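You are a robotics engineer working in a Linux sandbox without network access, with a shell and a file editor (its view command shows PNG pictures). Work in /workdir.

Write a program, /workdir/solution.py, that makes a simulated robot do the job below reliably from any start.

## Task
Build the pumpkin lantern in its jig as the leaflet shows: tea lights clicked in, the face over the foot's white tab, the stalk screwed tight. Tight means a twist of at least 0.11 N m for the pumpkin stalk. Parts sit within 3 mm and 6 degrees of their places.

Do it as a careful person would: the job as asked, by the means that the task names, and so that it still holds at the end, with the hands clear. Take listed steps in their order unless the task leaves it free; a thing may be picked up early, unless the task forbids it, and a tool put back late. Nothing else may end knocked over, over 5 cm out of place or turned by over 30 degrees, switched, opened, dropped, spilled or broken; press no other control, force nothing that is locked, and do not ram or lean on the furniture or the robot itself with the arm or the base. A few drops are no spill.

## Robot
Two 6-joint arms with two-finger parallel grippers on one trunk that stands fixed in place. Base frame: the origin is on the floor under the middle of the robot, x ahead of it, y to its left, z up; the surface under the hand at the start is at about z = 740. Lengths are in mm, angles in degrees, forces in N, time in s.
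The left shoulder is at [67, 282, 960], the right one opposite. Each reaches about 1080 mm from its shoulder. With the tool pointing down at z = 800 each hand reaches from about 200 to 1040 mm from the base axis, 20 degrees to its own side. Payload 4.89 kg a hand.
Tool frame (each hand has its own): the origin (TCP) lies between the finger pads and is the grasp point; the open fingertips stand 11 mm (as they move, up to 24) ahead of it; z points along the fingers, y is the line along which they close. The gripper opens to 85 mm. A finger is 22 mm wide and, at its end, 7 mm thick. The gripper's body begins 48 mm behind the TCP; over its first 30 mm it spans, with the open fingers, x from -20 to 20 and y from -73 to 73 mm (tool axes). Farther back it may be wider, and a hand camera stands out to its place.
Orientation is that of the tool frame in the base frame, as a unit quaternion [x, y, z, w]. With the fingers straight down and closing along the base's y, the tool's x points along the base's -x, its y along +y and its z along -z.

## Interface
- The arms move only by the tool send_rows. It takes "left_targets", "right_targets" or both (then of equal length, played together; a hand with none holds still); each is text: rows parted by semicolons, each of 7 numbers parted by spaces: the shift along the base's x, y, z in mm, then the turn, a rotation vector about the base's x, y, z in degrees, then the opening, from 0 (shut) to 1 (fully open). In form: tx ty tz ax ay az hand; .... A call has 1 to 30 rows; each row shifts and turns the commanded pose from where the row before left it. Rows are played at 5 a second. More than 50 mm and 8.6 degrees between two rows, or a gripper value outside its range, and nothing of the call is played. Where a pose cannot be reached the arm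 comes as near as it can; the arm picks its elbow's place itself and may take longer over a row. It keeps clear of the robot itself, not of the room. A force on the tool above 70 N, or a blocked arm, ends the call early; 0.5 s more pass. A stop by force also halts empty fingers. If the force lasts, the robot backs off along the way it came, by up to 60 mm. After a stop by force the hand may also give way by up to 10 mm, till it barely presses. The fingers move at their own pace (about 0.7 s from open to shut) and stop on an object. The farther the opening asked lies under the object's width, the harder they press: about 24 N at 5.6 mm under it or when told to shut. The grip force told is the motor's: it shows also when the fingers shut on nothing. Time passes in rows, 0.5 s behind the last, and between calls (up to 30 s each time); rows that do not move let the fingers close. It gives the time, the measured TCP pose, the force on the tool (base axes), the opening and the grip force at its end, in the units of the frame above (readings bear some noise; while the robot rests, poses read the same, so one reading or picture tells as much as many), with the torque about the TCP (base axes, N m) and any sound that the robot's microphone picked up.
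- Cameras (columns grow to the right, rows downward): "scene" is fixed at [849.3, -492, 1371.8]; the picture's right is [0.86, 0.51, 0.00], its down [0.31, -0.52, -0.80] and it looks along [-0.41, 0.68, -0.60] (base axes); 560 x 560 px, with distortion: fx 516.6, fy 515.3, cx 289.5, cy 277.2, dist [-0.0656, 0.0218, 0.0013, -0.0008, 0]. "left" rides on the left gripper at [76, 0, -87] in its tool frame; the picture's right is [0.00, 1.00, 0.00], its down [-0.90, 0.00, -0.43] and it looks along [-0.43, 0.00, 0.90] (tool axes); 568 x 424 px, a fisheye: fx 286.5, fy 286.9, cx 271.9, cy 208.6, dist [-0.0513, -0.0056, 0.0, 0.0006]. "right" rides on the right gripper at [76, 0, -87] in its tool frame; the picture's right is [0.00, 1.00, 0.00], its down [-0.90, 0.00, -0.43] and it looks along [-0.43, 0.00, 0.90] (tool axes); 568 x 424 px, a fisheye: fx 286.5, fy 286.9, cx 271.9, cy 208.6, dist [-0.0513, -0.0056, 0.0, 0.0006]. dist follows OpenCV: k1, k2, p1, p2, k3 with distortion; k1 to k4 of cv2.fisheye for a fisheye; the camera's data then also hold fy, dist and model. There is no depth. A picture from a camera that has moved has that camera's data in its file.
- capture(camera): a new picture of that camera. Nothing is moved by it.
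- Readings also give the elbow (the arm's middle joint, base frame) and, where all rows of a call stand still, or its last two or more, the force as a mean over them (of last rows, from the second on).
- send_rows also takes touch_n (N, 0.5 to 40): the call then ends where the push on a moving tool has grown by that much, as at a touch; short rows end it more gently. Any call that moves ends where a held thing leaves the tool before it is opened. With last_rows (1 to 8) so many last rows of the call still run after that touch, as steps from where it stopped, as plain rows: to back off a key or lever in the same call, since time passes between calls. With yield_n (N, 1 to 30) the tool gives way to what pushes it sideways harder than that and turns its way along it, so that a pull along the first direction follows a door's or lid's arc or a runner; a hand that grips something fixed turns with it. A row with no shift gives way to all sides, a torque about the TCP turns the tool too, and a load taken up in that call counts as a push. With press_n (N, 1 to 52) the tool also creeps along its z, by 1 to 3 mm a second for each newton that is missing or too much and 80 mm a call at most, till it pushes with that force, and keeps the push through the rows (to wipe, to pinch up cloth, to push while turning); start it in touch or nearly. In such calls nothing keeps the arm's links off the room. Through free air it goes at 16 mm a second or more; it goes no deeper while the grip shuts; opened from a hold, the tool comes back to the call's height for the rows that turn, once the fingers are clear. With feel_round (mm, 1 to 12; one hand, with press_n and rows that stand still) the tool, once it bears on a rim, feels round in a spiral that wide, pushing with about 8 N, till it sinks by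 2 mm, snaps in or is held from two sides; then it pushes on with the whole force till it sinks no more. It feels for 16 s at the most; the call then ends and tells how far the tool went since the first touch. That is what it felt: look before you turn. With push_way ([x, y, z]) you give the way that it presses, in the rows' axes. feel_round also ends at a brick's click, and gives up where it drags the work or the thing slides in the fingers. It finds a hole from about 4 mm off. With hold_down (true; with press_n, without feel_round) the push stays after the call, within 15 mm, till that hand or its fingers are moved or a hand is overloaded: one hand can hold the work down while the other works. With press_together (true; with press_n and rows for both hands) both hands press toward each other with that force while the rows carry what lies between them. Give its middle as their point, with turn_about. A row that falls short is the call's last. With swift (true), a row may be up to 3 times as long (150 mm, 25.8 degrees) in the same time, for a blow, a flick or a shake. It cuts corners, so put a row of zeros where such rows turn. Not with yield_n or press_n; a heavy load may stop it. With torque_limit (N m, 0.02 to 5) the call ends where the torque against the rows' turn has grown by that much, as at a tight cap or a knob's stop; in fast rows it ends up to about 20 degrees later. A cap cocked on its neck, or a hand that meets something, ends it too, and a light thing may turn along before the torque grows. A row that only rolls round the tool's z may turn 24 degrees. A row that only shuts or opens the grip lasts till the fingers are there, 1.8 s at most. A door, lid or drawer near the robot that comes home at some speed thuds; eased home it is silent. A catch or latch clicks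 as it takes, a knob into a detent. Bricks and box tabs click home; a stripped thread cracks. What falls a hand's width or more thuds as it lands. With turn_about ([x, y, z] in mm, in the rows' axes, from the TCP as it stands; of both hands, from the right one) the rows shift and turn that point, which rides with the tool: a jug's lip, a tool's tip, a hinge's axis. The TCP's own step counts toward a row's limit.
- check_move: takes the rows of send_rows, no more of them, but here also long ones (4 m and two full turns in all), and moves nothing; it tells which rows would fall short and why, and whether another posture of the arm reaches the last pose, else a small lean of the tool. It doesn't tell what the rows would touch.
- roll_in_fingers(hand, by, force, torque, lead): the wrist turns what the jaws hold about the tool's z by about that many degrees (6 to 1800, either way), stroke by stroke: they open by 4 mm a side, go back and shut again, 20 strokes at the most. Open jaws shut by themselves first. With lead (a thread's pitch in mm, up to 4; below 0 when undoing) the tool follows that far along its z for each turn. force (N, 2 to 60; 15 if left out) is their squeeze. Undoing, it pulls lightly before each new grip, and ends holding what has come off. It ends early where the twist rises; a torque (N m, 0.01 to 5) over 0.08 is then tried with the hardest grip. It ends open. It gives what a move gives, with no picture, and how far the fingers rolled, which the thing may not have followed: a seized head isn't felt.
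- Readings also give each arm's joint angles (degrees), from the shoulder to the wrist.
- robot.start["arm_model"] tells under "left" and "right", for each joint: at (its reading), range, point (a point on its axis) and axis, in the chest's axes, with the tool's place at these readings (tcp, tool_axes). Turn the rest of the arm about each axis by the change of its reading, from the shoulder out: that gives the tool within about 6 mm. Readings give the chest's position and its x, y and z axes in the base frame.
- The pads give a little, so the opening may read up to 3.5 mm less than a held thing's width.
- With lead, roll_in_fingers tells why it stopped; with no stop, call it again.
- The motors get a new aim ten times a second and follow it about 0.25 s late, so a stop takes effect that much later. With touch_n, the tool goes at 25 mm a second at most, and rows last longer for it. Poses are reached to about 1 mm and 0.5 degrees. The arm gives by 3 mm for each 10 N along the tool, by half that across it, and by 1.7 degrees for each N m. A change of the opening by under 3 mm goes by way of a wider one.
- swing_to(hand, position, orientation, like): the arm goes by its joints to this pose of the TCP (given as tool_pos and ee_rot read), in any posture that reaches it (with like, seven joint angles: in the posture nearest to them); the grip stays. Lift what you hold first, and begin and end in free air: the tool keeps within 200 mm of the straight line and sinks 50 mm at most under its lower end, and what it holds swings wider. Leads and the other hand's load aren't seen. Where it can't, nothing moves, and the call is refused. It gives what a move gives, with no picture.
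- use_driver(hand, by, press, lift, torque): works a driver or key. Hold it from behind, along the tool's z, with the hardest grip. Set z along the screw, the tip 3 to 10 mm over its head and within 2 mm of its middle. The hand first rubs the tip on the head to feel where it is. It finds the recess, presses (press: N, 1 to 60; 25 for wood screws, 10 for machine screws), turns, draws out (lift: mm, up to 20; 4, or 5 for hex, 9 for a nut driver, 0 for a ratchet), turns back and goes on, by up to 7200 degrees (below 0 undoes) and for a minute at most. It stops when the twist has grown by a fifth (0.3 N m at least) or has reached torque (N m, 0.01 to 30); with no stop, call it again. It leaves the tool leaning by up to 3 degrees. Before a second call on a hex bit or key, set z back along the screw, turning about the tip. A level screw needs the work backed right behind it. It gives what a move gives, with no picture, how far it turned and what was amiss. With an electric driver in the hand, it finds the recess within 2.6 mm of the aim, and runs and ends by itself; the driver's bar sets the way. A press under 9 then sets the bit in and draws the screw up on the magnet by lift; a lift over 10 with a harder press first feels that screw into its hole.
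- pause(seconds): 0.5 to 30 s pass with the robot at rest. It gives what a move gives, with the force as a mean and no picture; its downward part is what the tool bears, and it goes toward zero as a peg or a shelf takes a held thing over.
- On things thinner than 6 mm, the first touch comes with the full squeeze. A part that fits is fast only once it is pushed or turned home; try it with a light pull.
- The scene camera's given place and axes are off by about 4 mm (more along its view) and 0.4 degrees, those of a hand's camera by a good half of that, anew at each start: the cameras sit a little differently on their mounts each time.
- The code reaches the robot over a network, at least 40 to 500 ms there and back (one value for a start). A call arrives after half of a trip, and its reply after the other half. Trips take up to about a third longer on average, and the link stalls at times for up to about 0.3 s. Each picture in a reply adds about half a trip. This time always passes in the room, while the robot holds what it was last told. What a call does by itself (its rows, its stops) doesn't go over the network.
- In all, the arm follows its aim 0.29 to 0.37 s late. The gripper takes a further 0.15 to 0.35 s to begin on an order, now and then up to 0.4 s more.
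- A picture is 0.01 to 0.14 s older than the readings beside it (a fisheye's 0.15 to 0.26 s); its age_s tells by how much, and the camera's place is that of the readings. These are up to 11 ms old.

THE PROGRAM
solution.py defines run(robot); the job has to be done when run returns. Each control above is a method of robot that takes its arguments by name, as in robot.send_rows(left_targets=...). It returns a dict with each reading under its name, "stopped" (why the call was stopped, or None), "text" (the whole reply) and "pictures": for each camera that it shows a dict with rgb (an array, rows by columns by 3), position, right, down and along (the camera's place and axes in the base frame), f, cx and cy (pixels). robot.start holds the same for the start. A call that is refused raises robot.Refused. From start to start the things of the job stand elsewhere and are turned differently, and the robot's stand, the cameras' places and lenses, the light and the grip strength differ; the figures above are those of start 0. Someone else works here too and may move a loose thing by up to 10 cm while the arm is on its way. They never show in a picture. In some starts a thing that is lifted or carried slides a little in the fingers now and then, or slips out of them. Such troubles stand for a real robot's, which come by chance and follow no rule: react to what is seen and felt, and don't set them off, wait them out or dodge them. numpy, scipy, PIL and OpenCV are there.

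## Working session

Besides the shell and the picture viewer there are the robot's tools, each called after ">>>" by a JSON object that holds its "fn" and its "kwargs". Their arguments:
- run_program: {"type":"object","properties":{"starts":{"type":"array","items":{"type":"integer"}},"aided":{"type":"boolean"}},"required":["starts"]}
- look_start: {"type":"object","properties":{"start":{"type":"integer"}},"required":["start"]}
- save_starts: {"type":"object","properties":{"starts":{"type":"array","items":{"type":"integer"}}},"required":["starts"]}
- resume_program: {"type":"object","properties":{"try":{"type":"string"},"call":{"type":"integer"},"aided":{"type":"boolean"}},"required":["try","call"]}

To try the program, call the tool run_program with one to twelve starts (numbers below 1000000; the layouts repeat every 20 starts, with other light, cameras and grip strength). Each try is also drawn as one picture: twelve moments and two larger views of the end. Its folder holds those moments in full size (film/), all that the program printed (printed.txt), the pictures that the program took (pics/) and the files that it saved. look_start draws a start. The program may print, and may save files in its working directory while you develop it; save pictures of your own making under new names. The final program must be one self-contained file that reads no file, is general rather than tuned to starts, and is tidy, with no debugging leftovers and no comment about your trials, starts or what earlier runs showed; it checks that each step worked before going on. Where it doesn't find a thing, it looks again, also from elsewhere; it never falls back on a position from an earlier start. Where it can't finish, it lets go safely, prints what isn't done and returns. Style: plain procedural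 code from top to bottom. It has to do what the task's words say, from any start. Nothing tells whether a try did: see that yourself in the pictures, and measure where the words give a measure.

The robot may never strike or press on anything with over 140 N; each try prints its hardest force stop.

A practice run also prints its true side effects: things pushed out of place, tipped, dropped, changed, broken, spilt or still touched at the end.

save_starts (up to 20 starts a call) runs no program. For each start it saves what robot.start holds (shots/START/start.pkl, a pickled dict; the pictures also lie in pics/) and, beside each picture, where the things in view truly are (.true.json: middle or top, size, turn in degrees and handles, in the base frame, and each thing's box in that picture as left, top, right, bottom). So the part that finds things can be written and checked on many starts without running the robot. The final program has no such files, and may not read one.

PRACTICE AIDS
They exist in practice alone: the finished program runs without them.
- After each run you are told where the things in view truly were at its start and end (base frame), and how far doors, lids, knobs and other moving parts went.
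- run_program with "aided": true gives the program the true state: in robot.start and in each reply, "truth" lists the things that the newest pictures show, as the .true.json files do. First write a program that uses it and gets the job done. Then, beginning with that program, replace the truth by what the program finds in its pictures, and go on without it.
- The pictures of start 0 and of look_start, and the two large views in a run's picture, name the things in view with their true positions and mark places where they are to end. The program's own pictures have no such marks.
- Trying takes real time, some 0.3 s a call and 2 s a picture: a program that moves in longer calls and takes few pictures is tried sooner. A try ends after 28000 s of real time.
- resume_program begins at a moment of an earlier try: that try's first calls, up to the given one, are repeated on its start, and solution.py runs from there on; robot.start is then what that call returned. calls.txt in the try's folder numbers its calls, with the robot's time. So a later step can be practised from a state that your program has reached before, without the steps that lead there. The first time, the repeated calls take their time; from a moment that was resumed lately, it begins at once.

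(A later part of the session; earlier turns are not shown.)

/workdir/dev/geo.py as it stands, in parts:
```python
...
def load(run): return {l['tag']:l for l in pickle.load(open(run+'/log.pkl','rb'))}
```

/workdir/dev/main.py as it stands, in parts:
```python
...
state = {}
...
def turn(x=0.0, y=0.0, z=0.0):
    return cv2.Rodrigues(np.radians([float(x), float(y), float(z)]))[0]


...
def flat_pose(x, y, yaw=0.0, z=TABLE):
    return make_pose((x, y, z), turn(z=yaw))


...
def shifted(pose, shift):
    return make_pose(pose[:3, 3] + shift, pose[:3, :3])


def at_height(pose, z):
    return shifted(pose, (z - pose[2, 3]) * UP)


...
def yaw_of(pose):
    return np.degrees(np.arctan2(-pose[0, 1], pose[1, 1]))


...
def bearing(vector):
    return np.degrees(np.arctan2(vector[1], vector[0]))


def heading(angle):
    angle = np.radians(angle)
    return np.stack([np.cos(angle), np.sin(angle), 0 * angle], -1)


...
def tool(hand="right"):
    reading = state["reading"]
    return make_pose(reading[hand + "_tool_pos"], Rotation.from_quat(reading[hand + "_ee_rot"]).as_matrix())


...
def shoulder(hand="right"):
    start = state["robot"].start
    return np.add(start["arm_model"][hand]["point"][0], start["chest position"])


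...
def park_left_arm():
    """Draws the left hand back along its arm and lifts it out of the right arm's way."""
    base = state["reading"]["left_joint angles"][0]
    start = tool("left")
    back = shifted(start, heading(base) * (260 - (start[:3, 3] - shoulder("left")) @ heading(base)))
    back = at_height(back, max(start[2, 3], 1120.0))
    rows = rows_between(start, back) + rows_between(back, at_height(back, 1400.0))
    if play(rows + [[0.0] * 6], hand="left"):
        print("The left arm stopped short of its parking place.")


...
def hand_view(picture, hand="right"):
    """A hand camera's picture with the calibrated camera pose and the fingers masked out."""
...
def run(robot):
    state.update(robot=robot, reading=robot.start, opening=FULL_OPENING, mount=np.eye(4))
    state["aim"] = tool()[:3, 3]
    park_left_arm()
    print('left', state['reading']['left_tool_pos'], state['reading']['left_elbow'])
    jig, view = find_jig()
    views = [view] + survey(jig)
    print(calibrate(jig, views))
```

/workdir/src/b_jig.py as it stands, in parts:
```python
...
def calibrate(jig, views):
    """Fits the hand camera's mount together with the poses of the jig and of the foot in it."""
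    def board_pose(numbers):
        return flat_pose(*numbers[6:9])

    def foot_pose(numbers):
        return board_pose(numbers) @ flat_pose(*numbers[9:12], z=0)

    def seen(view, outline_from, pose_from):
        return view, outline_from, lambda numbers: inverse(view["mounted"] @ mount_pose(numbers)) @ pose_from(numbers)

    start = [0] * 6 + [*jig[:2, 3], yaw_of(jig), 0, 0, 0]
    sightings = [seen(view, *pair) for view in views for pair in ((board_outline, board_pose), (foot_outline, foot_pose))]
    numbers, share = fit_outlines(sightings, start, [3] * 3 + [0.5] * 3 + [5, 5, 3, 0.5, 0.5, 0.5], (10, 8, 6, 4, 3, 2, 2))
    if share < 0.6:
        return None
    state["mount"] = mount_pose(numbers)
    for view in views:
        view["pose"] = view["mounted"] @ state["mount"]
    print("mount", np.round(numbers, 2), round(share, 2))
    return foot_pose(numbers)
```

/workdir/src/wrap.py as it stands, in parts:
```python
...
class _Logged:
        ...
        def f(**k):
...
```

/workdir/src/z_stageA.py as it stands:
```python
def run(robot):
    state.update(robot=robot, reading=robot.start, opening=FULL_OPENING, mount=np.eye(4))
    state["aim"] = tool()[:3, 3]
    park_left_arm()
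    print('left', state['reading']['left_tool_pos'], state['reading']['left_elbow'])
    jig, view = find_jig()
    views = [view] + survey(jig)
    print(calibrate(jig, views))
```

```bash
cd /workdir; head -8 runs/009_start8/moves.txt; cat runs/009_start8/calls.txt | head -5; python3 - <<'E'
import pickle
for i in (8,10,0):
    s=pickle.load(open(f'shots/{i}/start.pkl','rb')); print(s['left_joint angles'],s['left_tool_pos'],s['left_elbow'],s['arm_model']['left']['point'],s['arm_model']['left']['range'])
E
```

```text
1 send_rows {'left_targets': (12, '7.889 4.427 29.275 0.000 0.000 0.000 1.000')} 
    t 2.6 [468.5, -580.9, 1037.4] F [-0.4, 0.7, 0.4] T [-0.04, -0.05, 0.02] w 85.3 0.1 q7 -39.3 stopped in row 8 (left hand): the arm was blocked (forearm on something outside); the commanded pose is now the measured one {'the left forearm leant on something, up to 88 N': '', 'hardest press of base, trunk or arm so far': '82 N', 'stops so far': 1, 'stopped in row 8 (left hand)': 'the arm was blocked (forearm on something outside); the commanded pose is now the measured one'}
2 send_rows {'right_targets': (11, '0.000 0.000 0.000 0.000 0.000 0.000 1.000')} 
    t 7.7 [480.8, -267.9, 1049.4] F [0.4, -0.1, -1.3] T [-0.03, 0.0, 0.01] w 85.3 0.1 q7 -15.6  {'the left forearm leant on something, up to 12 N': '', 'hardest press of base, trunk or arm so far': '82 N', 'stops so far': 1}
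3 send_rows {'right_targets': (1, '0.000 0.000 0.000 0.000 0.000 0.000 1.000')} 
    t 8.6 [480.9, -268.0, 1049.5] F [0.4, 0.0, 0.0] T [0.03, -0.02, 0.02] w 85.3 0.0 q7 -15.6  {'hardest press of base, trunk or arm so far': '82 N', 'stops so far': 1}
5 send_rows {'right_targets': (8, '0.000 0.000 0.000 0.000 0.000 0.000 1.000')} 
    t 11.5 [418.9, -116.6, 1048.9] F [0.4, 0.7, -0.1] T [0.0, -0.02, -0.01] w 85.3 0.1 q7 20.8  {'hardest press of base, trunk or arm so far': '82 N', 'stops so far': 1}
1 2.6 s send_rows
2 7.7 s send_rows
3 8.6 s send_rows
4 8.7 s capture
5 11.5 s send_rows
[29.3, 23.7, 0.0, 81.7, 105.4, 90.0, 29.3] [560.1, -14.0, 1002.9] [202.9, 331.6, 1348.9] [[60.0, 420.0, 0.0], [-7.5, 299.6, 0.0], [-7.5, 299.6, 0.0], [205.6, 330.3, 389.2], [535.1, 145.4, 284.9], [473.0, 34.7, 284.9], [560.2, -14.3, 184.9]] [[-170.0, 170.0], [-95.0, 112.0], [0.0, 0.0], [2.0, 164.0], [-66.0, 273.0], [-170.0, 170.0], [-175.0, 175.0]]
[32.8, 27.0, 0.0, 73.8, 100.8, 90.0, 32.8] [557.2, -60.2, 1022.9] [218.1, 309.5, 1339.9] [[60.0, 420.0, 0.0], [-14.8, 304.0, 0.0], [-14.8, 304.0, 0.0], [218.5, 309.4, 378.6], [542.0, 100.7, 305.0], [473.2, -6.0, 305.0], [557.2, -60.2, 205.0]] [[-170.0, 170.0], [-95.0, 112.0], [0.0, 0.0], [2.0, 164.0], [-66.0, 273.0], [-170.0, 170.0], [-175.0, 175.0]]
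[-2.9, -10.9, 0.0, 113.1, 102.3, 90.0, -2.9] [469.2, 306.4, 1052.1] [-20.7, 410.3, 1376.5] [[60.0, 420.0, 0.0], [67.0, 282.2, 0.0], [67.0, 282.2, 0.0], [-19.6, 408.9, 417.4], [362.9, 428.4, 334.0], [369.4, 301.6, 334.0], [469.2, 306.6, 234.0]] [[-170.0, 170.0], [-95.0, 112.0], [0.0, 0.0], [2.0, 164.0], [-66.0, 273.0], [-170.0, 170.0], [-175.0, 175.0]]
```

View /workdir/runs/009_start8/film.png

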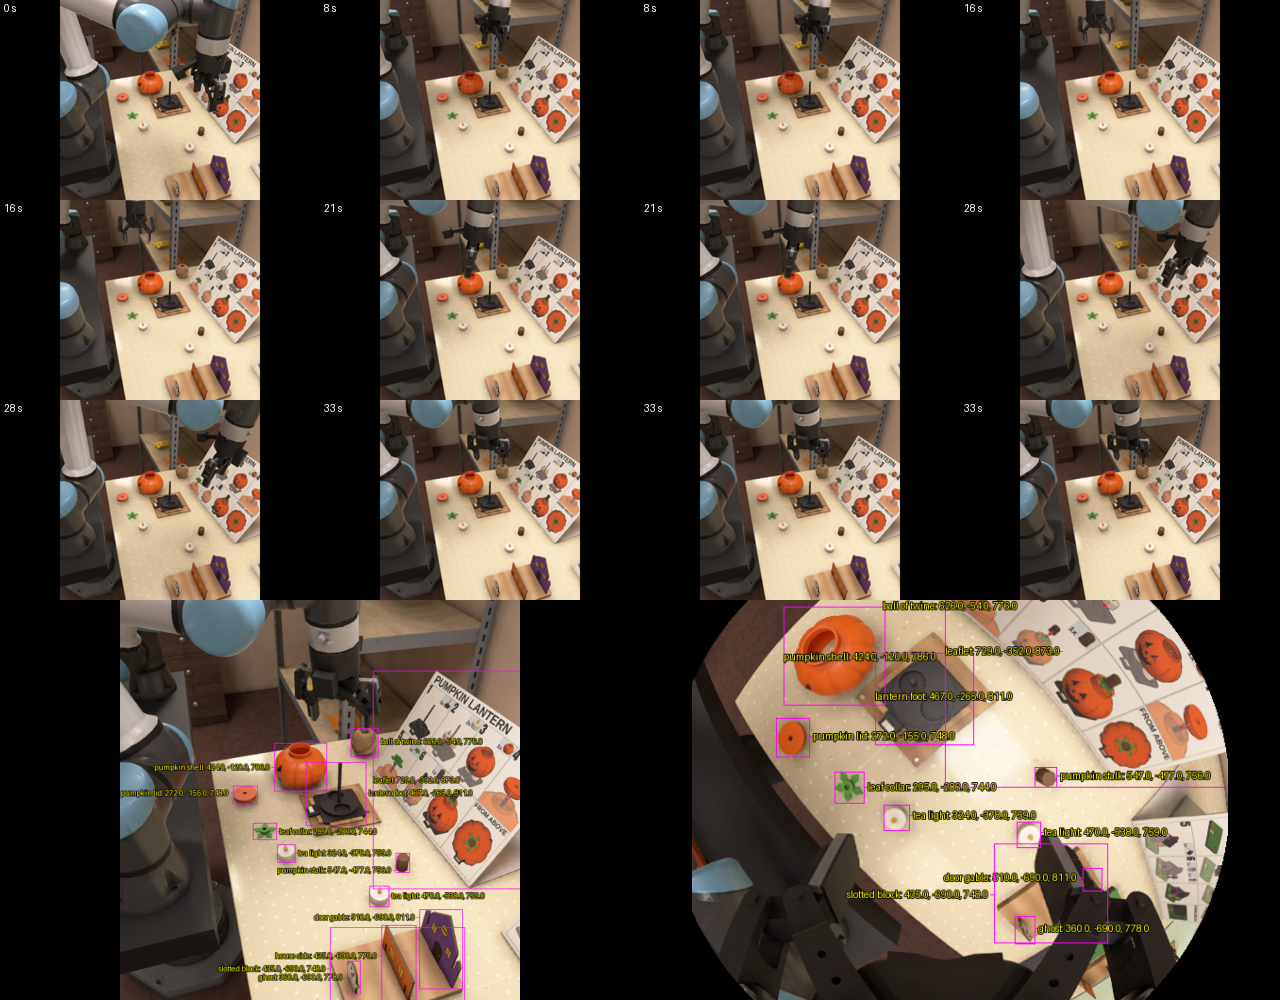

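```bash
cd /workdir; python3 - <<'E'
s=open('src/a_base.py').read()
s=s.replace('''    base = state["reading"]["left_joint angles"][0]
    start = tool("left")
    back = shifted(start, heading(base) * (260 - (start[:3, 3] - shoulder("left")) @ heading(base)))
    back = at_height(back, max(start[2, 3], 1120.0))
''','''    joints = np.array(state["robot"].start["arm_model"]["left"]["point"])
    outward = heading(bearing(joints[6] - joints[5]))
    start = tool("left")
    back = shifted(start, outward * (260 - (start[:3, 3] - shoulder("left")) @ outward))
    back = at_height(back, max(start[2, 3], 1120.0))
''')
open('src/a_base.py','w').write(s)
s=open('src/b_jig.py').read()
s=s.replace('print("mount", np.round(numbers, 2), round(share, 2))','print("mount", np.round(numbers, 2).tolist(), round(share, 2))')
open('src/b_jig.py','w').write(s)
s=open('src/z_stageA.py').read()
s=s.replace("print(calibrate(jig, views))","foot = calibrate(jig, views); print(foot[:2, 3], yaw_of(foot))")
open('src/z_stageA.py','w').write(s)
E
cat src/a_base.py src/b_jig.py src/z_stageA.py > dev/main.py; cat dev/main.py src/wrap.py > solution.py
```

```text
(no output)
```

>>> {"fn": "run_program", "kwargs": {"starts": [8,10,1,2,3,4,5,6,7,9], "aided": true}}

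```text
start 8: the program ran to its end; ended at 35 s after 22 calls; force stops 0; side effects: none; picture: runs/010_start8/film.png
truly, at the start (base frame, mm): pumpkin shell middle [424.0, -120.0, 786.0], turned -88.0 degrees; pumpkin lid middle [272.0, -155.0, 748.0], turned 67.0 degrees; leaf collar middle [295.0, -286.0, 744.0], turned 77.0 degrees; tea light middle [324.0, -378.0, 759.0], turned 107.0 degrees; tea light middle [470.0, -538.0, 759.0], turned 83.0 degrees; pumpkin stalk middle [547.0, -477.0, 756.0], turned 131.0 degrees; ball of twine middle [626.0, -54.0, 776.0], turned -86.0 degrees; door gable middle [510.0, -690.0, 811.0], turned -90.0 degrees; house side middle [435.0, -690.0, 779.0], turned -90.0 degrees; ghost middle [360.0, -690.0, 778.0], turned -90.0 degrees; slotted block middle [435.0, -690.0, 748.0], turned -90.0 degrees; lantern foot middle [467.0, -265.0, 811.0], turned -90.0 degrees; leaflet middle [729.0, -352.0, 873.0], turned -85.0 degrees; garden base middle [480.0, -885.0, 748.0], turned -90.0 degrees; house roof middle [310.0, -885.0, 789.0], turned -90.0 degrees
truly, at the end (base frame, mm): pumpkin shell middle [424.0, -120.0, 786.0], turned -88.0 degrees; pumpkin lid middle [272.0, -155.0, 748.0], turned 67.0 degrees; leaf collar middle [295.0, -286.0, 744.0], turned 77.0 degrees; tea light middle [324.0, -378.0, 759.0], turned 107.0 degrees; tea light middle [470.0, -538.0, 759.0], turned 83.0 degrees; pumpkin stalk middle [547.0, -477.0, 756.0], turned 131.0 degrees; lantern foot middle [467.0, -265.0, 811.0], turned -90.0 degrees; leaflet middle [729.0, -352.0, 873.0], turned -85.0 degrees; door gable middle [510.0, -690.0, 811.0], turned -90.0 degrees; house side middle [435.0, -690.0, 779.0], turned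 -90.0 degrees; ghost middle [360.0, -690.0, 778.0], turned -90.0 degrees; slotted block middle [435.0, -690.0, 748.0], turned -90.0 degrees
left [219.7, 176.2, 1399.7] [-45.4, 471.0, 1367.7]
jig 0.8108711838722229 [np.float32(1.05), np.float32(0.08), np.float32(-0.01), np.float32(0.02)]
mount [0.28, 0.81, 1.09, -0.58, 0.09, -0.21, 479.84, -265.2, -90.01, 0.25, -0.31, -0.02] 0.96
[ 479.53375142 -265.45078892] -90.02509030317428
wall 48 cpu 3 sim 35 calls 22 pics 7

start 10: the program ran to its end; ended at 38 s after 22 calls; force stops 0; side effects: none; picture: runs/010_start10/film.png
truly, at the start (base frame, mm): pumpkin shell middle [430.0, -116.0, 786.0], turned 47.0 degrees; pumpkin lid middle [276.0, -147.0, 748.0], turned 133.0 degrees; leaf collar middle [559.0, -506.0, 744.0], turned -11.0 degrees; tea light middle [597.0, -363.0, 759.0], turned 153.0 degrees; tea light middle [327.0, -421.0, 759.0], turned 113.0 degrees; pumpkin stalk middle [262.0, -315.0, 756.0], turned -68.0 degrees; ball of twine middle [584.0, -87.0, 776.0], turned -85.0 degrees; door gable middle [510.0, -740.0, 811.0], turned -90.0 degrees; house side middle [435.0, -740.0, 779.0], turned -90.0 degrees; slotted block middle [435.0, -740.0, 748.0], turned -90.0 degrees; ghost middle [360.0, -740.0, 778.0], turned -90.0 degrees; leaflet middle [755.0, -317.0, 873.0], turned -87.0 degrees; lantern foot middle [467.0, -315.0, 811.0], turned -90.0 degrees; garden base middle [480.0, -935.0, 748.0], turned -90.0 degrees; leaflet middle [749.0, -935.0, 873.0], turned -90.0 degrees; house roof middle [310.0, -935.0, 789.0], turned -90.0 degrees
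truly, at the end (base frame, mm): pumpkin shell middle [430.0, -116.0, 786.0], turned 47.0 degrees; pumpkin lid middle [276.0, -147.0, 748.0], turned 133.0 degrees; leaf collar middle [559.0, -506.0, 744.0], turned -11.0 degrees; tea light middle [597.0, -363.0, 759.0], turned 153.0 degrees; tea light middle [327.0, -421.0, 759.0], turned 113.0 degrees; pumpkin stalk middle [262.0, -315.0, 756.0], turned -68.0 degrees; lantern foot middle [467.0, -315.0, 811.0], turned -90.0 degrees; leaflet middle [755.0, -317.0, 873.0], turned -87.0 degrees; door gable middle [510.0, -740.0, 811.0], turned -90.0 degrees; house side middle [435.0, -740.0, 779.0], turned -90.0 degrees; ghost middle [360.0, -740.0, 778.0], turned -90.0 degrees; slotted block middle [435.0, -740.0, 748.0], turned -90.0 degrees
left [205.9, 164.4, 1397.8] [-43.2, 481.5, 1370.4]
jig 0.9128090143203735 [np.float32(1.02), np.float32(0.1), np.float32(0.01), np.float32(0.06)]
mount [1.18, 0.23, 2.34, 0.05, 0.3, 0.12, 480.65, -314.99, -89.9, 0.18, -0.37, -0.01] 0.96
[ 480.27624758 -315.17199698] -89.91233577606691
wall 50 cpu 3 sim 38 calls 22 pics 7

start 1: the program ran to its end; ended at 37 s after 22 calls; force stops 0; side effects: none; picture: runs/010_start1/film.png
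truly, at the start (base frame, mm): pumpkin shell middle [409.0, 108.0, 786.0], turned 122.0 degrees; pumpkin lid middle [478.0, -59.0, 748.0], turned -101.0 degrees; leaf collar middle [564.0, -105.0, 744.0], turned 42.0 degrees; tea light middle [608.0, -191.0, 759.0], turned 172.0 degrees; tea light middle [659.0, -116.0, 759.0], turned 86.0 degrees; pumpkin stalk middle [760.0, -270.0, 756.0], turned -14.0 degrees; ball of twine middle [554.0, 302.0, 776.0], turned -49.0 degrees; lantern foot middle [624.0, 37.0, 811.0], turned -45.0 degrees; ball of twine middle [343.0, 598.0, 1067.0], turned -85.0 degrees
truly, at the end (base frame, mm): pumpkin shell middle [409.0, 108.0, 786.0], turned 122.0 degrees; pumpkin lid middle [478.0, -59.0, 748.0], turned -101.0 degrees; leaf collar middle [564.0, -105.0, 744.0], turned 42.0 degrees; tea light middle [608.0, -191.0, 759.0], turned 172.0 degrees; tea light middle [659.0, -116.0, 759.0], turned 86.0 degrees; pumpkin stalk middle [760.0, -270.0, 756.0], turned -14.0 degrees; lantern foot middle [624.0, 37.0, 811.0], turned -45.0 degrees; leaflet middle [845.0, 187.0, 873.0], turned -40.0 degrees; door gable middle [955.0, -233.0, 811.0], turned -45.0 degrees; house side middle [902.0, -286.0, 779.0], turned -45.0 degrees; ghost middle [849.0, -339.0, 778.0], turned -45.0 degrees; slotted block middle [902.0, -286.0, 748.0], turned -45.0 degrees
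left [271.4, 216.8, 1400.1] [-58.3, 447.2, 1368.6]
jig 0.9244222044944763 [np.float32(0.94), np.float32(0.07), np.float32(-0.01), np.float32(0.1)]
mount [2.29, 0.63, -2.51, -0.3, 0.05, -0.06, 632.15, 45.51, -45.05, 0.19, -0.37, 0.0] 0.95
[632.02494652  45.11019377] -45.04841503652298
wall 49 cpu 3 sim 37 calls 22 pics 7

start 2: the program ran to its end; ended at 34 s after 22 calls; force stops 0; side effects: none; picture: runs/010_start2/film.png
truly, at the start (base frame, mm): pumpkin shell middle [366.0, 43.0, 786.0], turned -72.0 degrees; pumpkin lid middle [567.0, -155.0, 748.0], turned 82.0 degrees; leaf collar middle [690.0, -173.0, 744.0], turned 70.0 degrees; tea light middle [489.0, -114.0, 759.0], turned -129.0 degrees; tea light middle [760.0, -51.0, 759.0], turned 121.0 degrees; pumpkin stalk middle [649.0, -282.0, 756.0], turned 26.0 degrees; ghost middle [813.0, -375.0, 778.0], turned -45.0 degrees; house side middle [866.0, -322.0, 779.0], turned -45.0 degrees; ball of twine middle [515.0, 236.0, 776.0], turned -42.0 degrees; door gable middle [919.0, -269.0, 811.0], turned -45.0 degrees; slotted block middle [866.0, -322.0, 748.0], turned -45.0 degrees; lantern foot middle [588.0, 1.0, 811.0], turned -45.0 degrees; house roof middle [916.0, -548.0, 789.0], turned -45.0 degrees
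truly, at the end (base frame, mm): pumpkin shell middle [366.0, 43.0, 786.0], turned -72.0 degrees; pumpkin lid middle [567.0, -155.0, 748.0], turned 82.0 degrees; leaf collar middle [690.0, -173.0, 744.0], turned 70.0 degrees; tea light middle [489.0, -114.0, 759.0], turned -129.0 degrees; tea light middle [760.0, -51.0, 759.0], turned 121.0 degrees; pumpkin stalk middle [649.0, -282.0, 756.0], turned 26.0 degrees; lantern foot middle [588.0, 1.0, 811.0], turned -45.0 degrees; leaflet middle [840.0, 151.0, 873.0], turned -57.0 degrees; door gable middle [919.0, -269.0, 811.0], turned -45.0 degrees; ghost middle [813.0, -375.0, 778.0], turned -45.0 degrees; ball of twine middle [515.0, 236.0, 776.0], turned -42.0 degrees; slotted block middle [866.0, -322.0, 748.0], turned -45.0 degrees
left [241.0, 191.0, 1399.7] [-53.4, 463.7, 1367.5]
jig 0.9183238744735718 [np.float32(1.15), np.float32(0.09), np.float32(-0.02), np.float32(0.12)]
mount [-0.92, -1.16, -0.5, -0.13, -0.13, -0.21, 597.02, 10.95, -44.99, 0.13, -0.5, 0.04] 0.97
[596.7625543   10.50555079] -44.94723872650673
wall 49 cpu 4 sim 34 calls 22 pics 7

start 3: the program ran to its end; ended at 35 s after 22 calls; force stops 0; side effects: none; picture: runs/010_start3/film.png
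truly, at the start (base frame, mm): pumpkin shell middle [520.0, 265.0, 786.0], turned -55.0 degrees; pumpkin lid middle [291.0, 23.0, 748.0], turned -103.0 degrees; leaf collar middle [497.0, -71.0, 744.0], turned -97.0 degrees; tea light middle [355.0, 141.0, 759.0], turned -40.0 degrees; tea light middle [503.0, -217.0, 759.0], turned -22.0 degrees; pumpkin stalk middle [425.0, -46.0, 756.0], turned -89.0 degrees; door gable middle [560.0, -340.0, 811.0], turned -90.0 degrees; ball of twine middle [649.0, 318.0, 776.0], turned -97.0 degrees; house side middle [485.0, -340.0, 779.0], turned -90.0 degrees; lantern foot middle [517.0, 85.0, 811.0], turned -90.0 degrees; slotted block middle [485.0, -340.0, 748.0], turned -90.0 degrees; ghost middle [410.0, -340.0, 778.0], turned -90.0 degrees; leaflet middle [844.0, 36.0, 873.0], turned -98.0 degrees
truly, at the end (base frame, mm): pumpkin shell middle [520.0, 265.0, 786.0], turned -55.0 degrees; pumpkin lid middle [291.0, 23.0, 748.0], turned -103.0 degrees; leaf collar middle [497.0, -71.0, 744.0], turned -97.0 degrees; tea light middle [355.0, 141.0, 759.0], turned -40.0 degrees; tea light middle [503.0, -217.0, 759.0], turned -22.0 degrees; pumpkin stalk middle [425.0, -46.0, 756.0], turned -89.0 degrees; lantern foot middle [517.0, 85.0, 811.0], turned -90.0 degrees; leaflet middle [844.0, 36.0, 873.0], turned -98.0 degrees; door gable middle [560.0, -340.0, 811.0], turned -90.0 degrees; house side middle [485.0, -340.0, 779.0], turned -90.0 degrees; ghost middle [410.0, -340.0, 778.0], turned -90.0 degrees; slotted block middle [485.0, -340.0, 748.0], turned -90.0 degrees
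left [310.3, 272.0, 1400.9] [-59.8, 421.0, 1366.4]
jig 0.9076674580574036 [np.float32(1.16), np.float32(0.09), np.float32(0.02), np.float32(0.05)]
mount [0.34, 0.93, -0.43, 0.12, -0.14, -0.07, 530.21, 85.33, -89.99, 0.09, -0.39, 0.02] 0.96
[529.81944098  85.24745146] -89.97134770557713
wall 47 cpu 3 sim 34 calls 22 pics 7

start 4: the program ran to its end; ended at 41 s after 22 calls; force stops 0; side effects: none; picture: runs/010_start4/film.png
truly, at the start (base frame, mm): pumpkin shell middle [499.0, 237.0, 786.0], turned -10.0 degrees; pumpkin lid middle [419.0, 102.0, 748.0], turned -25.0 degrees; leaf collar middle [792.0, 67.0, 744.0], turned -105.0 degrees; tea light middle [753.0, -156.0, 759.0], turned 17.0 degrees; tea light middle [781.0, -60.0, 759.0], turned -78.0 degrees; pumpkin stalk middle [547.0, 36.0, 756.0], turned -51.0 degrees; ball of twine middle [571.0, 369.0, 776.0], turned -46.0 degrees; ghost middle [849.0, -269.0, 778.0], turned -45.0 degrees; lantern foot middle [624.0, 107.0, 811.0], turned -45.0 degrees; house side middle [902.0, -216.0, 779.0], turned -45.0 degrees; slotted block middle [902.0, -216.0, 748.0], turned -45.0 degrees; door gable middle [955.0, -163.0, 811.0], turned -45.0 degrees
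truly, at the end (base frame, mm): pumpkin shell middle [499.0, 237.0, 786.0], turned -10.0 degrees; pumpkin lid middle [419.0, 102.0, 748.0], turned -25.0 degrees; leaf collar middle [792.0, 67.0, 744.0], turned -105.0 degrees; tea light middle [753.0, -156.0, 759.0], turned 17.0 degrees; tea light middle [781.0, -60.0, 759.0], turned -78.0 degrees; pumpkin stalk middle [547.0, 36.0, 756.0], turned -51.0 degrees; lantern foot middle [624.0, 107.0, 811.0], turned -45.0 degrees; leaflet middle [869.0, 273.0, 873.0], turned -51.0 degrees; door gable middle [955.0, -163.0, 811.0], turned -45.0 degrees; house side middle [902.0, -216.0, 779.0], turned -45.0 degrees; ghost middle [849.0, -269.0, 778.0], turned -45.0 degrees; slotted block middle [902.0, -216.0, 748.0], turned -45.0 degrees
left [332.9, 312.9, 1398.5] [-59.2, 403.3, 1368.4]
jig 0.8377166390419006 [np.float32(1.01), np.float32(0.07), np.float32(-0.01), np.float32(0.14)]
mount [-2.1, -0.52, 1.5, -0.31, -0.15, 0.06, 632.68, 116.8, -45.08, 0.25, -0.49, 0.01] 0.95
[632.51378396 116.27710655] -45.068893120300956
wall 49 cpu 4 sim 40 calls 22 pics 7

start 5: the program ran to its end; ended at 36 s after 22 calls; force stops 0; side effects: none; picture: runs/010_start5/film.png
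truly, at the start (base frame, mm): pumpkin shell middle [540.0, -30.0, 786.0], turned 130.0 degrees; pumpkin lid middle [374.0, 182.0, 748.0], turned 49.0 degrees; leaf collar middle [800.0, -113.0, 744.0], turned 153.0 degrees; tea light middle [504.0, 183.0, 759.0], turned -153.0 degrees; tea light middle [707.0, -39.0, 759.0], turned -141.0 degrees; pumpkin stalk middle [795.0, 105.0, 756.0], turned 86.0 degrees; ball of twine middle [529.0, 327.0, 776.0], turned -56.0 degrees; ghost middle [849.0, -269.0, 778.0], turned -45.0 degrees; house side middle [902.0, -216.0, 779.0], turned -45.0 degrees; lantern foot middle [624.0, 107.0, 811.0], turned -45.0 degrees; slotted block middle [902.0, -216.0, 748.0], turned -45.0 degrees; door gable middle [955.0, -163.0, 811.0], turned -45.0 degrees; house roof middle [951.0, -442.0, 789.0], turned -45.0 degrees
truly, at the end (base frame, mm): pumpkin shell middle [540.0, -30.0, 786.0], turned 130.0 degrees; pumpkin lid middle [374.0, 182.0, 748.0], turned 49.0 degrees; leaf collar middle [800.0, -113.0, 744.0], turned 153.0 degrees; tea light middle [504.0, 183.0, 759.0], turned -153.0 degrees; tea light middle [707.0, -39.0, 759.0], turned -141.0 degrees; pumpkin stalk middle [795.0, 105.0, 756.0], turned 86.0 degrees; lantern foot middle [624.0, 107.0, 811.0], turned -45.0 degrees; leaflet middle [905.0, 272.0, 873.0], turned -53.0 degrees; door gable middle [955.0, -163.0, 811.0], turned -45.0 degrees; house side middle [902.0, -216.0, 779.0], turned -45.0 degrees; ghost middle [849.0, -269.0, 778.0], turned -45.0 degrees; ball of twine middle [529.0, 327.0, 776.0], turned -56.0 degrees; slotted block middle [902.0, -216.0, 748.0], turned -45.0 degrees
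left [305.3, 259.8, 1400.1] [-60.7, 427.8, 1368.9]
jig 0.8818178176879883 [np.float32(0.88), np.float32(0.04), np.float32(-0.02), np.float32(0.11)]
mount [0.7, -1.34, 1.66, -0.08, -0.14, 0.02, 632.23, 117.0, -45.13, 0.26, -0.4, 0.03] 0.95
[632.12922833 116.53154176] -45.09965391846675
wall 45 cpu 3 sim 35 calls 22 pics 7

start 6: the program ran to its end; ended at 41 s after 22 calls; force stops 0; side effects: none; picture: runs/010_start6/film.png
truly, at the start (base frame, mm): pumpkin shell middle [437.0, 180.0, 786.0], turned -46.0 degrees; pumpkin lid middle [321.0, 60.0, 748.0], turned -1.0 degrees; leaf collar middle [614.0, -74.0, 744.0], turned -10.0 degrees; tea light middle [460.0, -18.0, 759.0], turned 17.0 degrees; tea light middle [520.0, -115.0, 759.0], turned -96.0 degrees; pumpkin stalk middle [735.0, -67.0, 756.0], turned 96.0 degrees; lantern foot middle [588.0, 72.0, 811.0], turned -45.0 degrees; ball of twine middle [532.0, 344.0, 776.0], turned -54.0 degrees; ghost middle [813.0, -304.0, 778.0], turned -45.0 degrees; house side middle [866.0, -251.0, 779.0], turned -45.0 degrees; slotted block middle [866.0, -251.0, 748.0], turned -45.0 degrees; door gable middle [919.0, -198.0, 811.0], turned -45.0 degrees
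truly, at the end (base frame, mm): pumpkin shell middle [437.0, 180.0, 786.0], turned -46.0 degrees; pumpkin lid middle [321.0, 60.0, 748.0], turned -1.0 degrees; leaf collar middle [614.0, -74.0, 744.0], turned -10.0 degrees; tea light middle [460.0, -18.0, 759.0], turned 17.0 degrees; tea light middle [520.0, -115.0, 759.0], turned -96.0 degrees; pumpkin stalk middle [735.0, -67.0, 756.0], turned 96.0 degrees; lantern foot middle [588.0, 72.0, 811.0], turned -45.0 degrees; leaflet middle [830.0, 214.0, 873.0], turned -27.0 degrees; door gable middle [919.0, -198.0, 811.0], turned -45.0 degrees; house side middle [866.0, -251.0, 779.0], turned -45.0 degrees; ghost middle [813.0, -304.0, 778.0], turned -45.0 degrees; slotted block middle [866.0, -251.0, 748.0], turned -45.0 degrees
left [273.4, 225.1, 1399.8] [-61.2, 446.4, 1367.8]
jig 0.8807056546211243 [np.float32(0.99), np.float32(0.08), np.float32(-0.02), np.float32(0.05)]
mount [-0.55, -0.69, 1.13, -0.23, 0.14, -0.15, 597.35, 81.46, -44.96, 0.1, -0.37, 0.1] 0.97
[597.1571787   81.12072145] -44.86607828910038
wall 52 cpu 4 sim 40 calls 22 pics 7

start 7: the program ran to its end; ended at 38 s after 22 calls; force stops 0; side effects: none; picture: runs/010_start7/film.png
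truly, at the start (base frame, mm): pumpkin shell middle [463.0, 131.0, 786.0], turned -10.0 degrees; pumpkin lid middle [685.0, -121.0, 748.0], turned -7.0 degrees; leaf collar middle [758.0, 71.0, 744.0], turned 4.0 degrees; tea light middle [768.0, -160.0, 759.0], turned -113.0 degrees; tea light middle [609.0, -229.0, 759.0], turned 55.0 degrees; pumpkin stalk middle [812.0, -60.0, 756.0], turned 42.0 degrees; ghost middle [813.0, -375.0, 778.0], turned -45.0 degrees; lantern foot middle [588.0, 1.0, 811.0], turned -45.0 degrees; house side middle [866.0, -322.0, 779.0], turned -45.0 degrees; door gable middle [919.0, -269.0, 811.0], turned -45.0 degrees; slotted block middle [866.0, -322.0, 748.0], turned -45.0 degrees; ball of twine middle [545.0, 246.0, 776.0], turned -81.0 degrees; ball of twine middle [308.0, 562.0, 1067.0], turned -85.0 degrees
truly, at the end (base frame, mm): pumpkin shell middle [463.0, 131.0, 786.0], turned -10.0 degrees; pumpkin lid middle [685.0, -121.0, 748.0], turned -7.0 degrees; leaf collar middle [758.0, 71.0, 744.0], turned 4.0 degrees; tea light middle [768.0, -160.0, 759.0], turned -113.0 degrees; tea light middle [609.0, -229.0, 759.0], turned 55.0 degrees; pumpkin stalk middle [812.0, -60.0, 756.0], turned 42.0 degrees; lantern foot middle [588.0, 1.0, 811.0], turned -45.0 degrees; door gable middle [919.0, -269.0, 811.0], turned -45.0 degrees; house side middle [866.0, -322.0, 779.0], turned -45.0 degrees; leaflet middle [799.0, 247.0, 873.0], turned -46.0 degrees; ghost middle [813.0, -375.0, 778.0], turned -45.0 degrees; slotted block middle [866.0, -322.0, 748.0], turned -45.0 degrees; ball of twine middle [545.0, 246.0, 776.0], turned -81.0 degrees
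left [238.5, 189.3, 1398.9] [-53.8, 464.1, 1367.5]
jig 0.8563185930252075 [np.float32(1.02), np.float32(0.06), np.float32(-0.02), np.float32(0.12)]
mount [0.65, -3.76, 2.92, 0.04, 0.23, -0.04, 596.35, 10.54, -44.91, 0.12, -0.38, 0.06] 0.96
[596.17038654  10.18766791] -44.85314035662867
wall 51 cpu 4 sim 37 calls 22 pics 7

start 9: the program ran to its end; ended at 35 s after 22 calls; force stops 0; side effects: none; picture: runs/010_start9/film.png
truly, at the start (base frame, mm): pumpkin shell middle [428.0, 161.0, 786.0], turned -82.0 degrees; pumpkin lid middle [538.0, 59.0, 748.0], turned -128.0 degrees; leaf collar middle [859.0, -3.0, 744.0], turned -17.0 degrees; tea light middle [730.0, 0.0, 759.0], turned -53.0 degrees; tea light middle [671.0, -179.0, 759.0], turned 43.0 degrees; pumpkin stalk middle [587.0, -85.0, 756.0], turned -151.0 degrees; ball of twine middle [582.0, 347.0, 776.0], turned -53.0 degrees; lantern foot middle [659.0, 143.0, 811.0], turned -45.0 degrees; ball of twine middle [378.0, 704.0, 1067.0], turned -85.0 degrees
truly, at the end (base frame, mm): pumpkin shell middle [428.0, 161.0, 786.0], turned -82.0 degrees; pumpkin lid middle [538.0, 59.0, 748.0], turned -128.0 degrees; leaf collar middle [859.0, -3.0, 744.0], turned -17.0 degrees; tea light middle [730.0, 0.0, 759.0], turned -53.0 degrees; tea light middle [671.0, -179.0, 759.0], turned 43.0 degrees; pumpkin stalk middle [587.0, -85.0, 756.0], turned -151.0 degrees; door gable middle [990.0, -127.0, 811.0], turned -45.0 degrees; house side middle [937.0, -180.0, 779.0], turned -45.0 degrees; ghost middle [884.0, -233.0, 778.0], turned -45.0 degrees; slotted block middle [937.0, -180.0, 748.0], turned -45.0 degrees; lantern foot middle [659.0, 143.0, 811.0], turned -45.0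 degrees
left [317.7, 284.0, 1397.7] [-62.0, 412.6, 1366.0]
jig 0.9387447237968445 [np.float32(0.87), np.float32(0.06), np.float32(-0.01), np.float32(0.09)]
mount [1.23, 1.67, -0.48, -0.01, 0.0, 0.28, 667.27, 151.72, -45.11, 0.25, 0.01, 0.07] 0.92
[667.44698845 151.55706881] -45.04260190414908
wall 48 cpu 4 sim 35 calls 22 pics 7
```

```bash
cd /workdir; cat > dev/lg.py <<'E'
from main import *
import pickle, types, glob, sys, time
def load(run):
    d=pickle.load(open(run+'/log.pkl','rb')); s=d['start']
    state.update(robot=types.SimpleNamespace(start=s),reading=s,mount=np.eye(4))
    return d
def view_of(l,mount=None):
    state['reading']=l['r']; state['mount']=l['mount'] if mount is None else mount
    v=hand_view(l['pic']); v['truth']=l['truth']; v['tag']=l['tag']; v['n']=l['n']; return v
def truths(views):
    T={}
    for v in views:
        for t in v['truth'] or []: T[(t['name'],tuple(t['centre']))]=t
    return list(T.values())
def sheet(ims,cols=3,name='dev/a.png'):
    ims=[np.clip(i,0,255).astype(np.uint8) for i in ims]
    ims=[np.dstack([i]*3) if i.ndim==2 else i for i in ims]
    while len(ims)%cols: ims.append(np.zeros_like(ims[0]))
    cv2.imwrite(name,np.vstack([np.hstack(ims[i:i+cols]) for i in range(0,len(ims),cols)])[:,:,::-1])
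def masked(v):
    im=v['rgb'].copy(); im[v['valid']==0]=im[v['valid']==0]*0.6+[0,60,100]; return im
def surveyed(run):
    d=load(run); V=[view_of(l,np.eye(4)) for l in d['log'] if 'find_jig' in l['tag'] or 'survey' in l['tag']][:7]
    T=truths(V); f=[t for t in T if t['name']=='lantern foot'][0]
    P=np.array(f['centre'])+turn(z=f['yaw'])@[0,13,0]
    foot=calibrate(flat_pose(P[0],P[1],f['yaw']),V)
    return V,T,foot
E
cat > dev/t2.py <<'E'
from lg import *
V,T,foot=surveyed('runs/010_start5')
V2,T,foot=surveyed('runs/010_start10')
sheet([masked(v) for v in V+V2[1:6]])
E
OMP_NUM_THREADS=1 python3 dev/t2.py
```

```text
mount [0.7, -1.35, 1.66, -0.08, -0.14, 0.02, 632.23, 117.0, -45.13, 0.26, -0.4, 0.03] 0.95
mount [1.18, 0.23, 2.34, 0.05, 0.3, 0.12, 480.65, -314.99, -89.9, 0.18, -0.37, -0.01] 0.96
```

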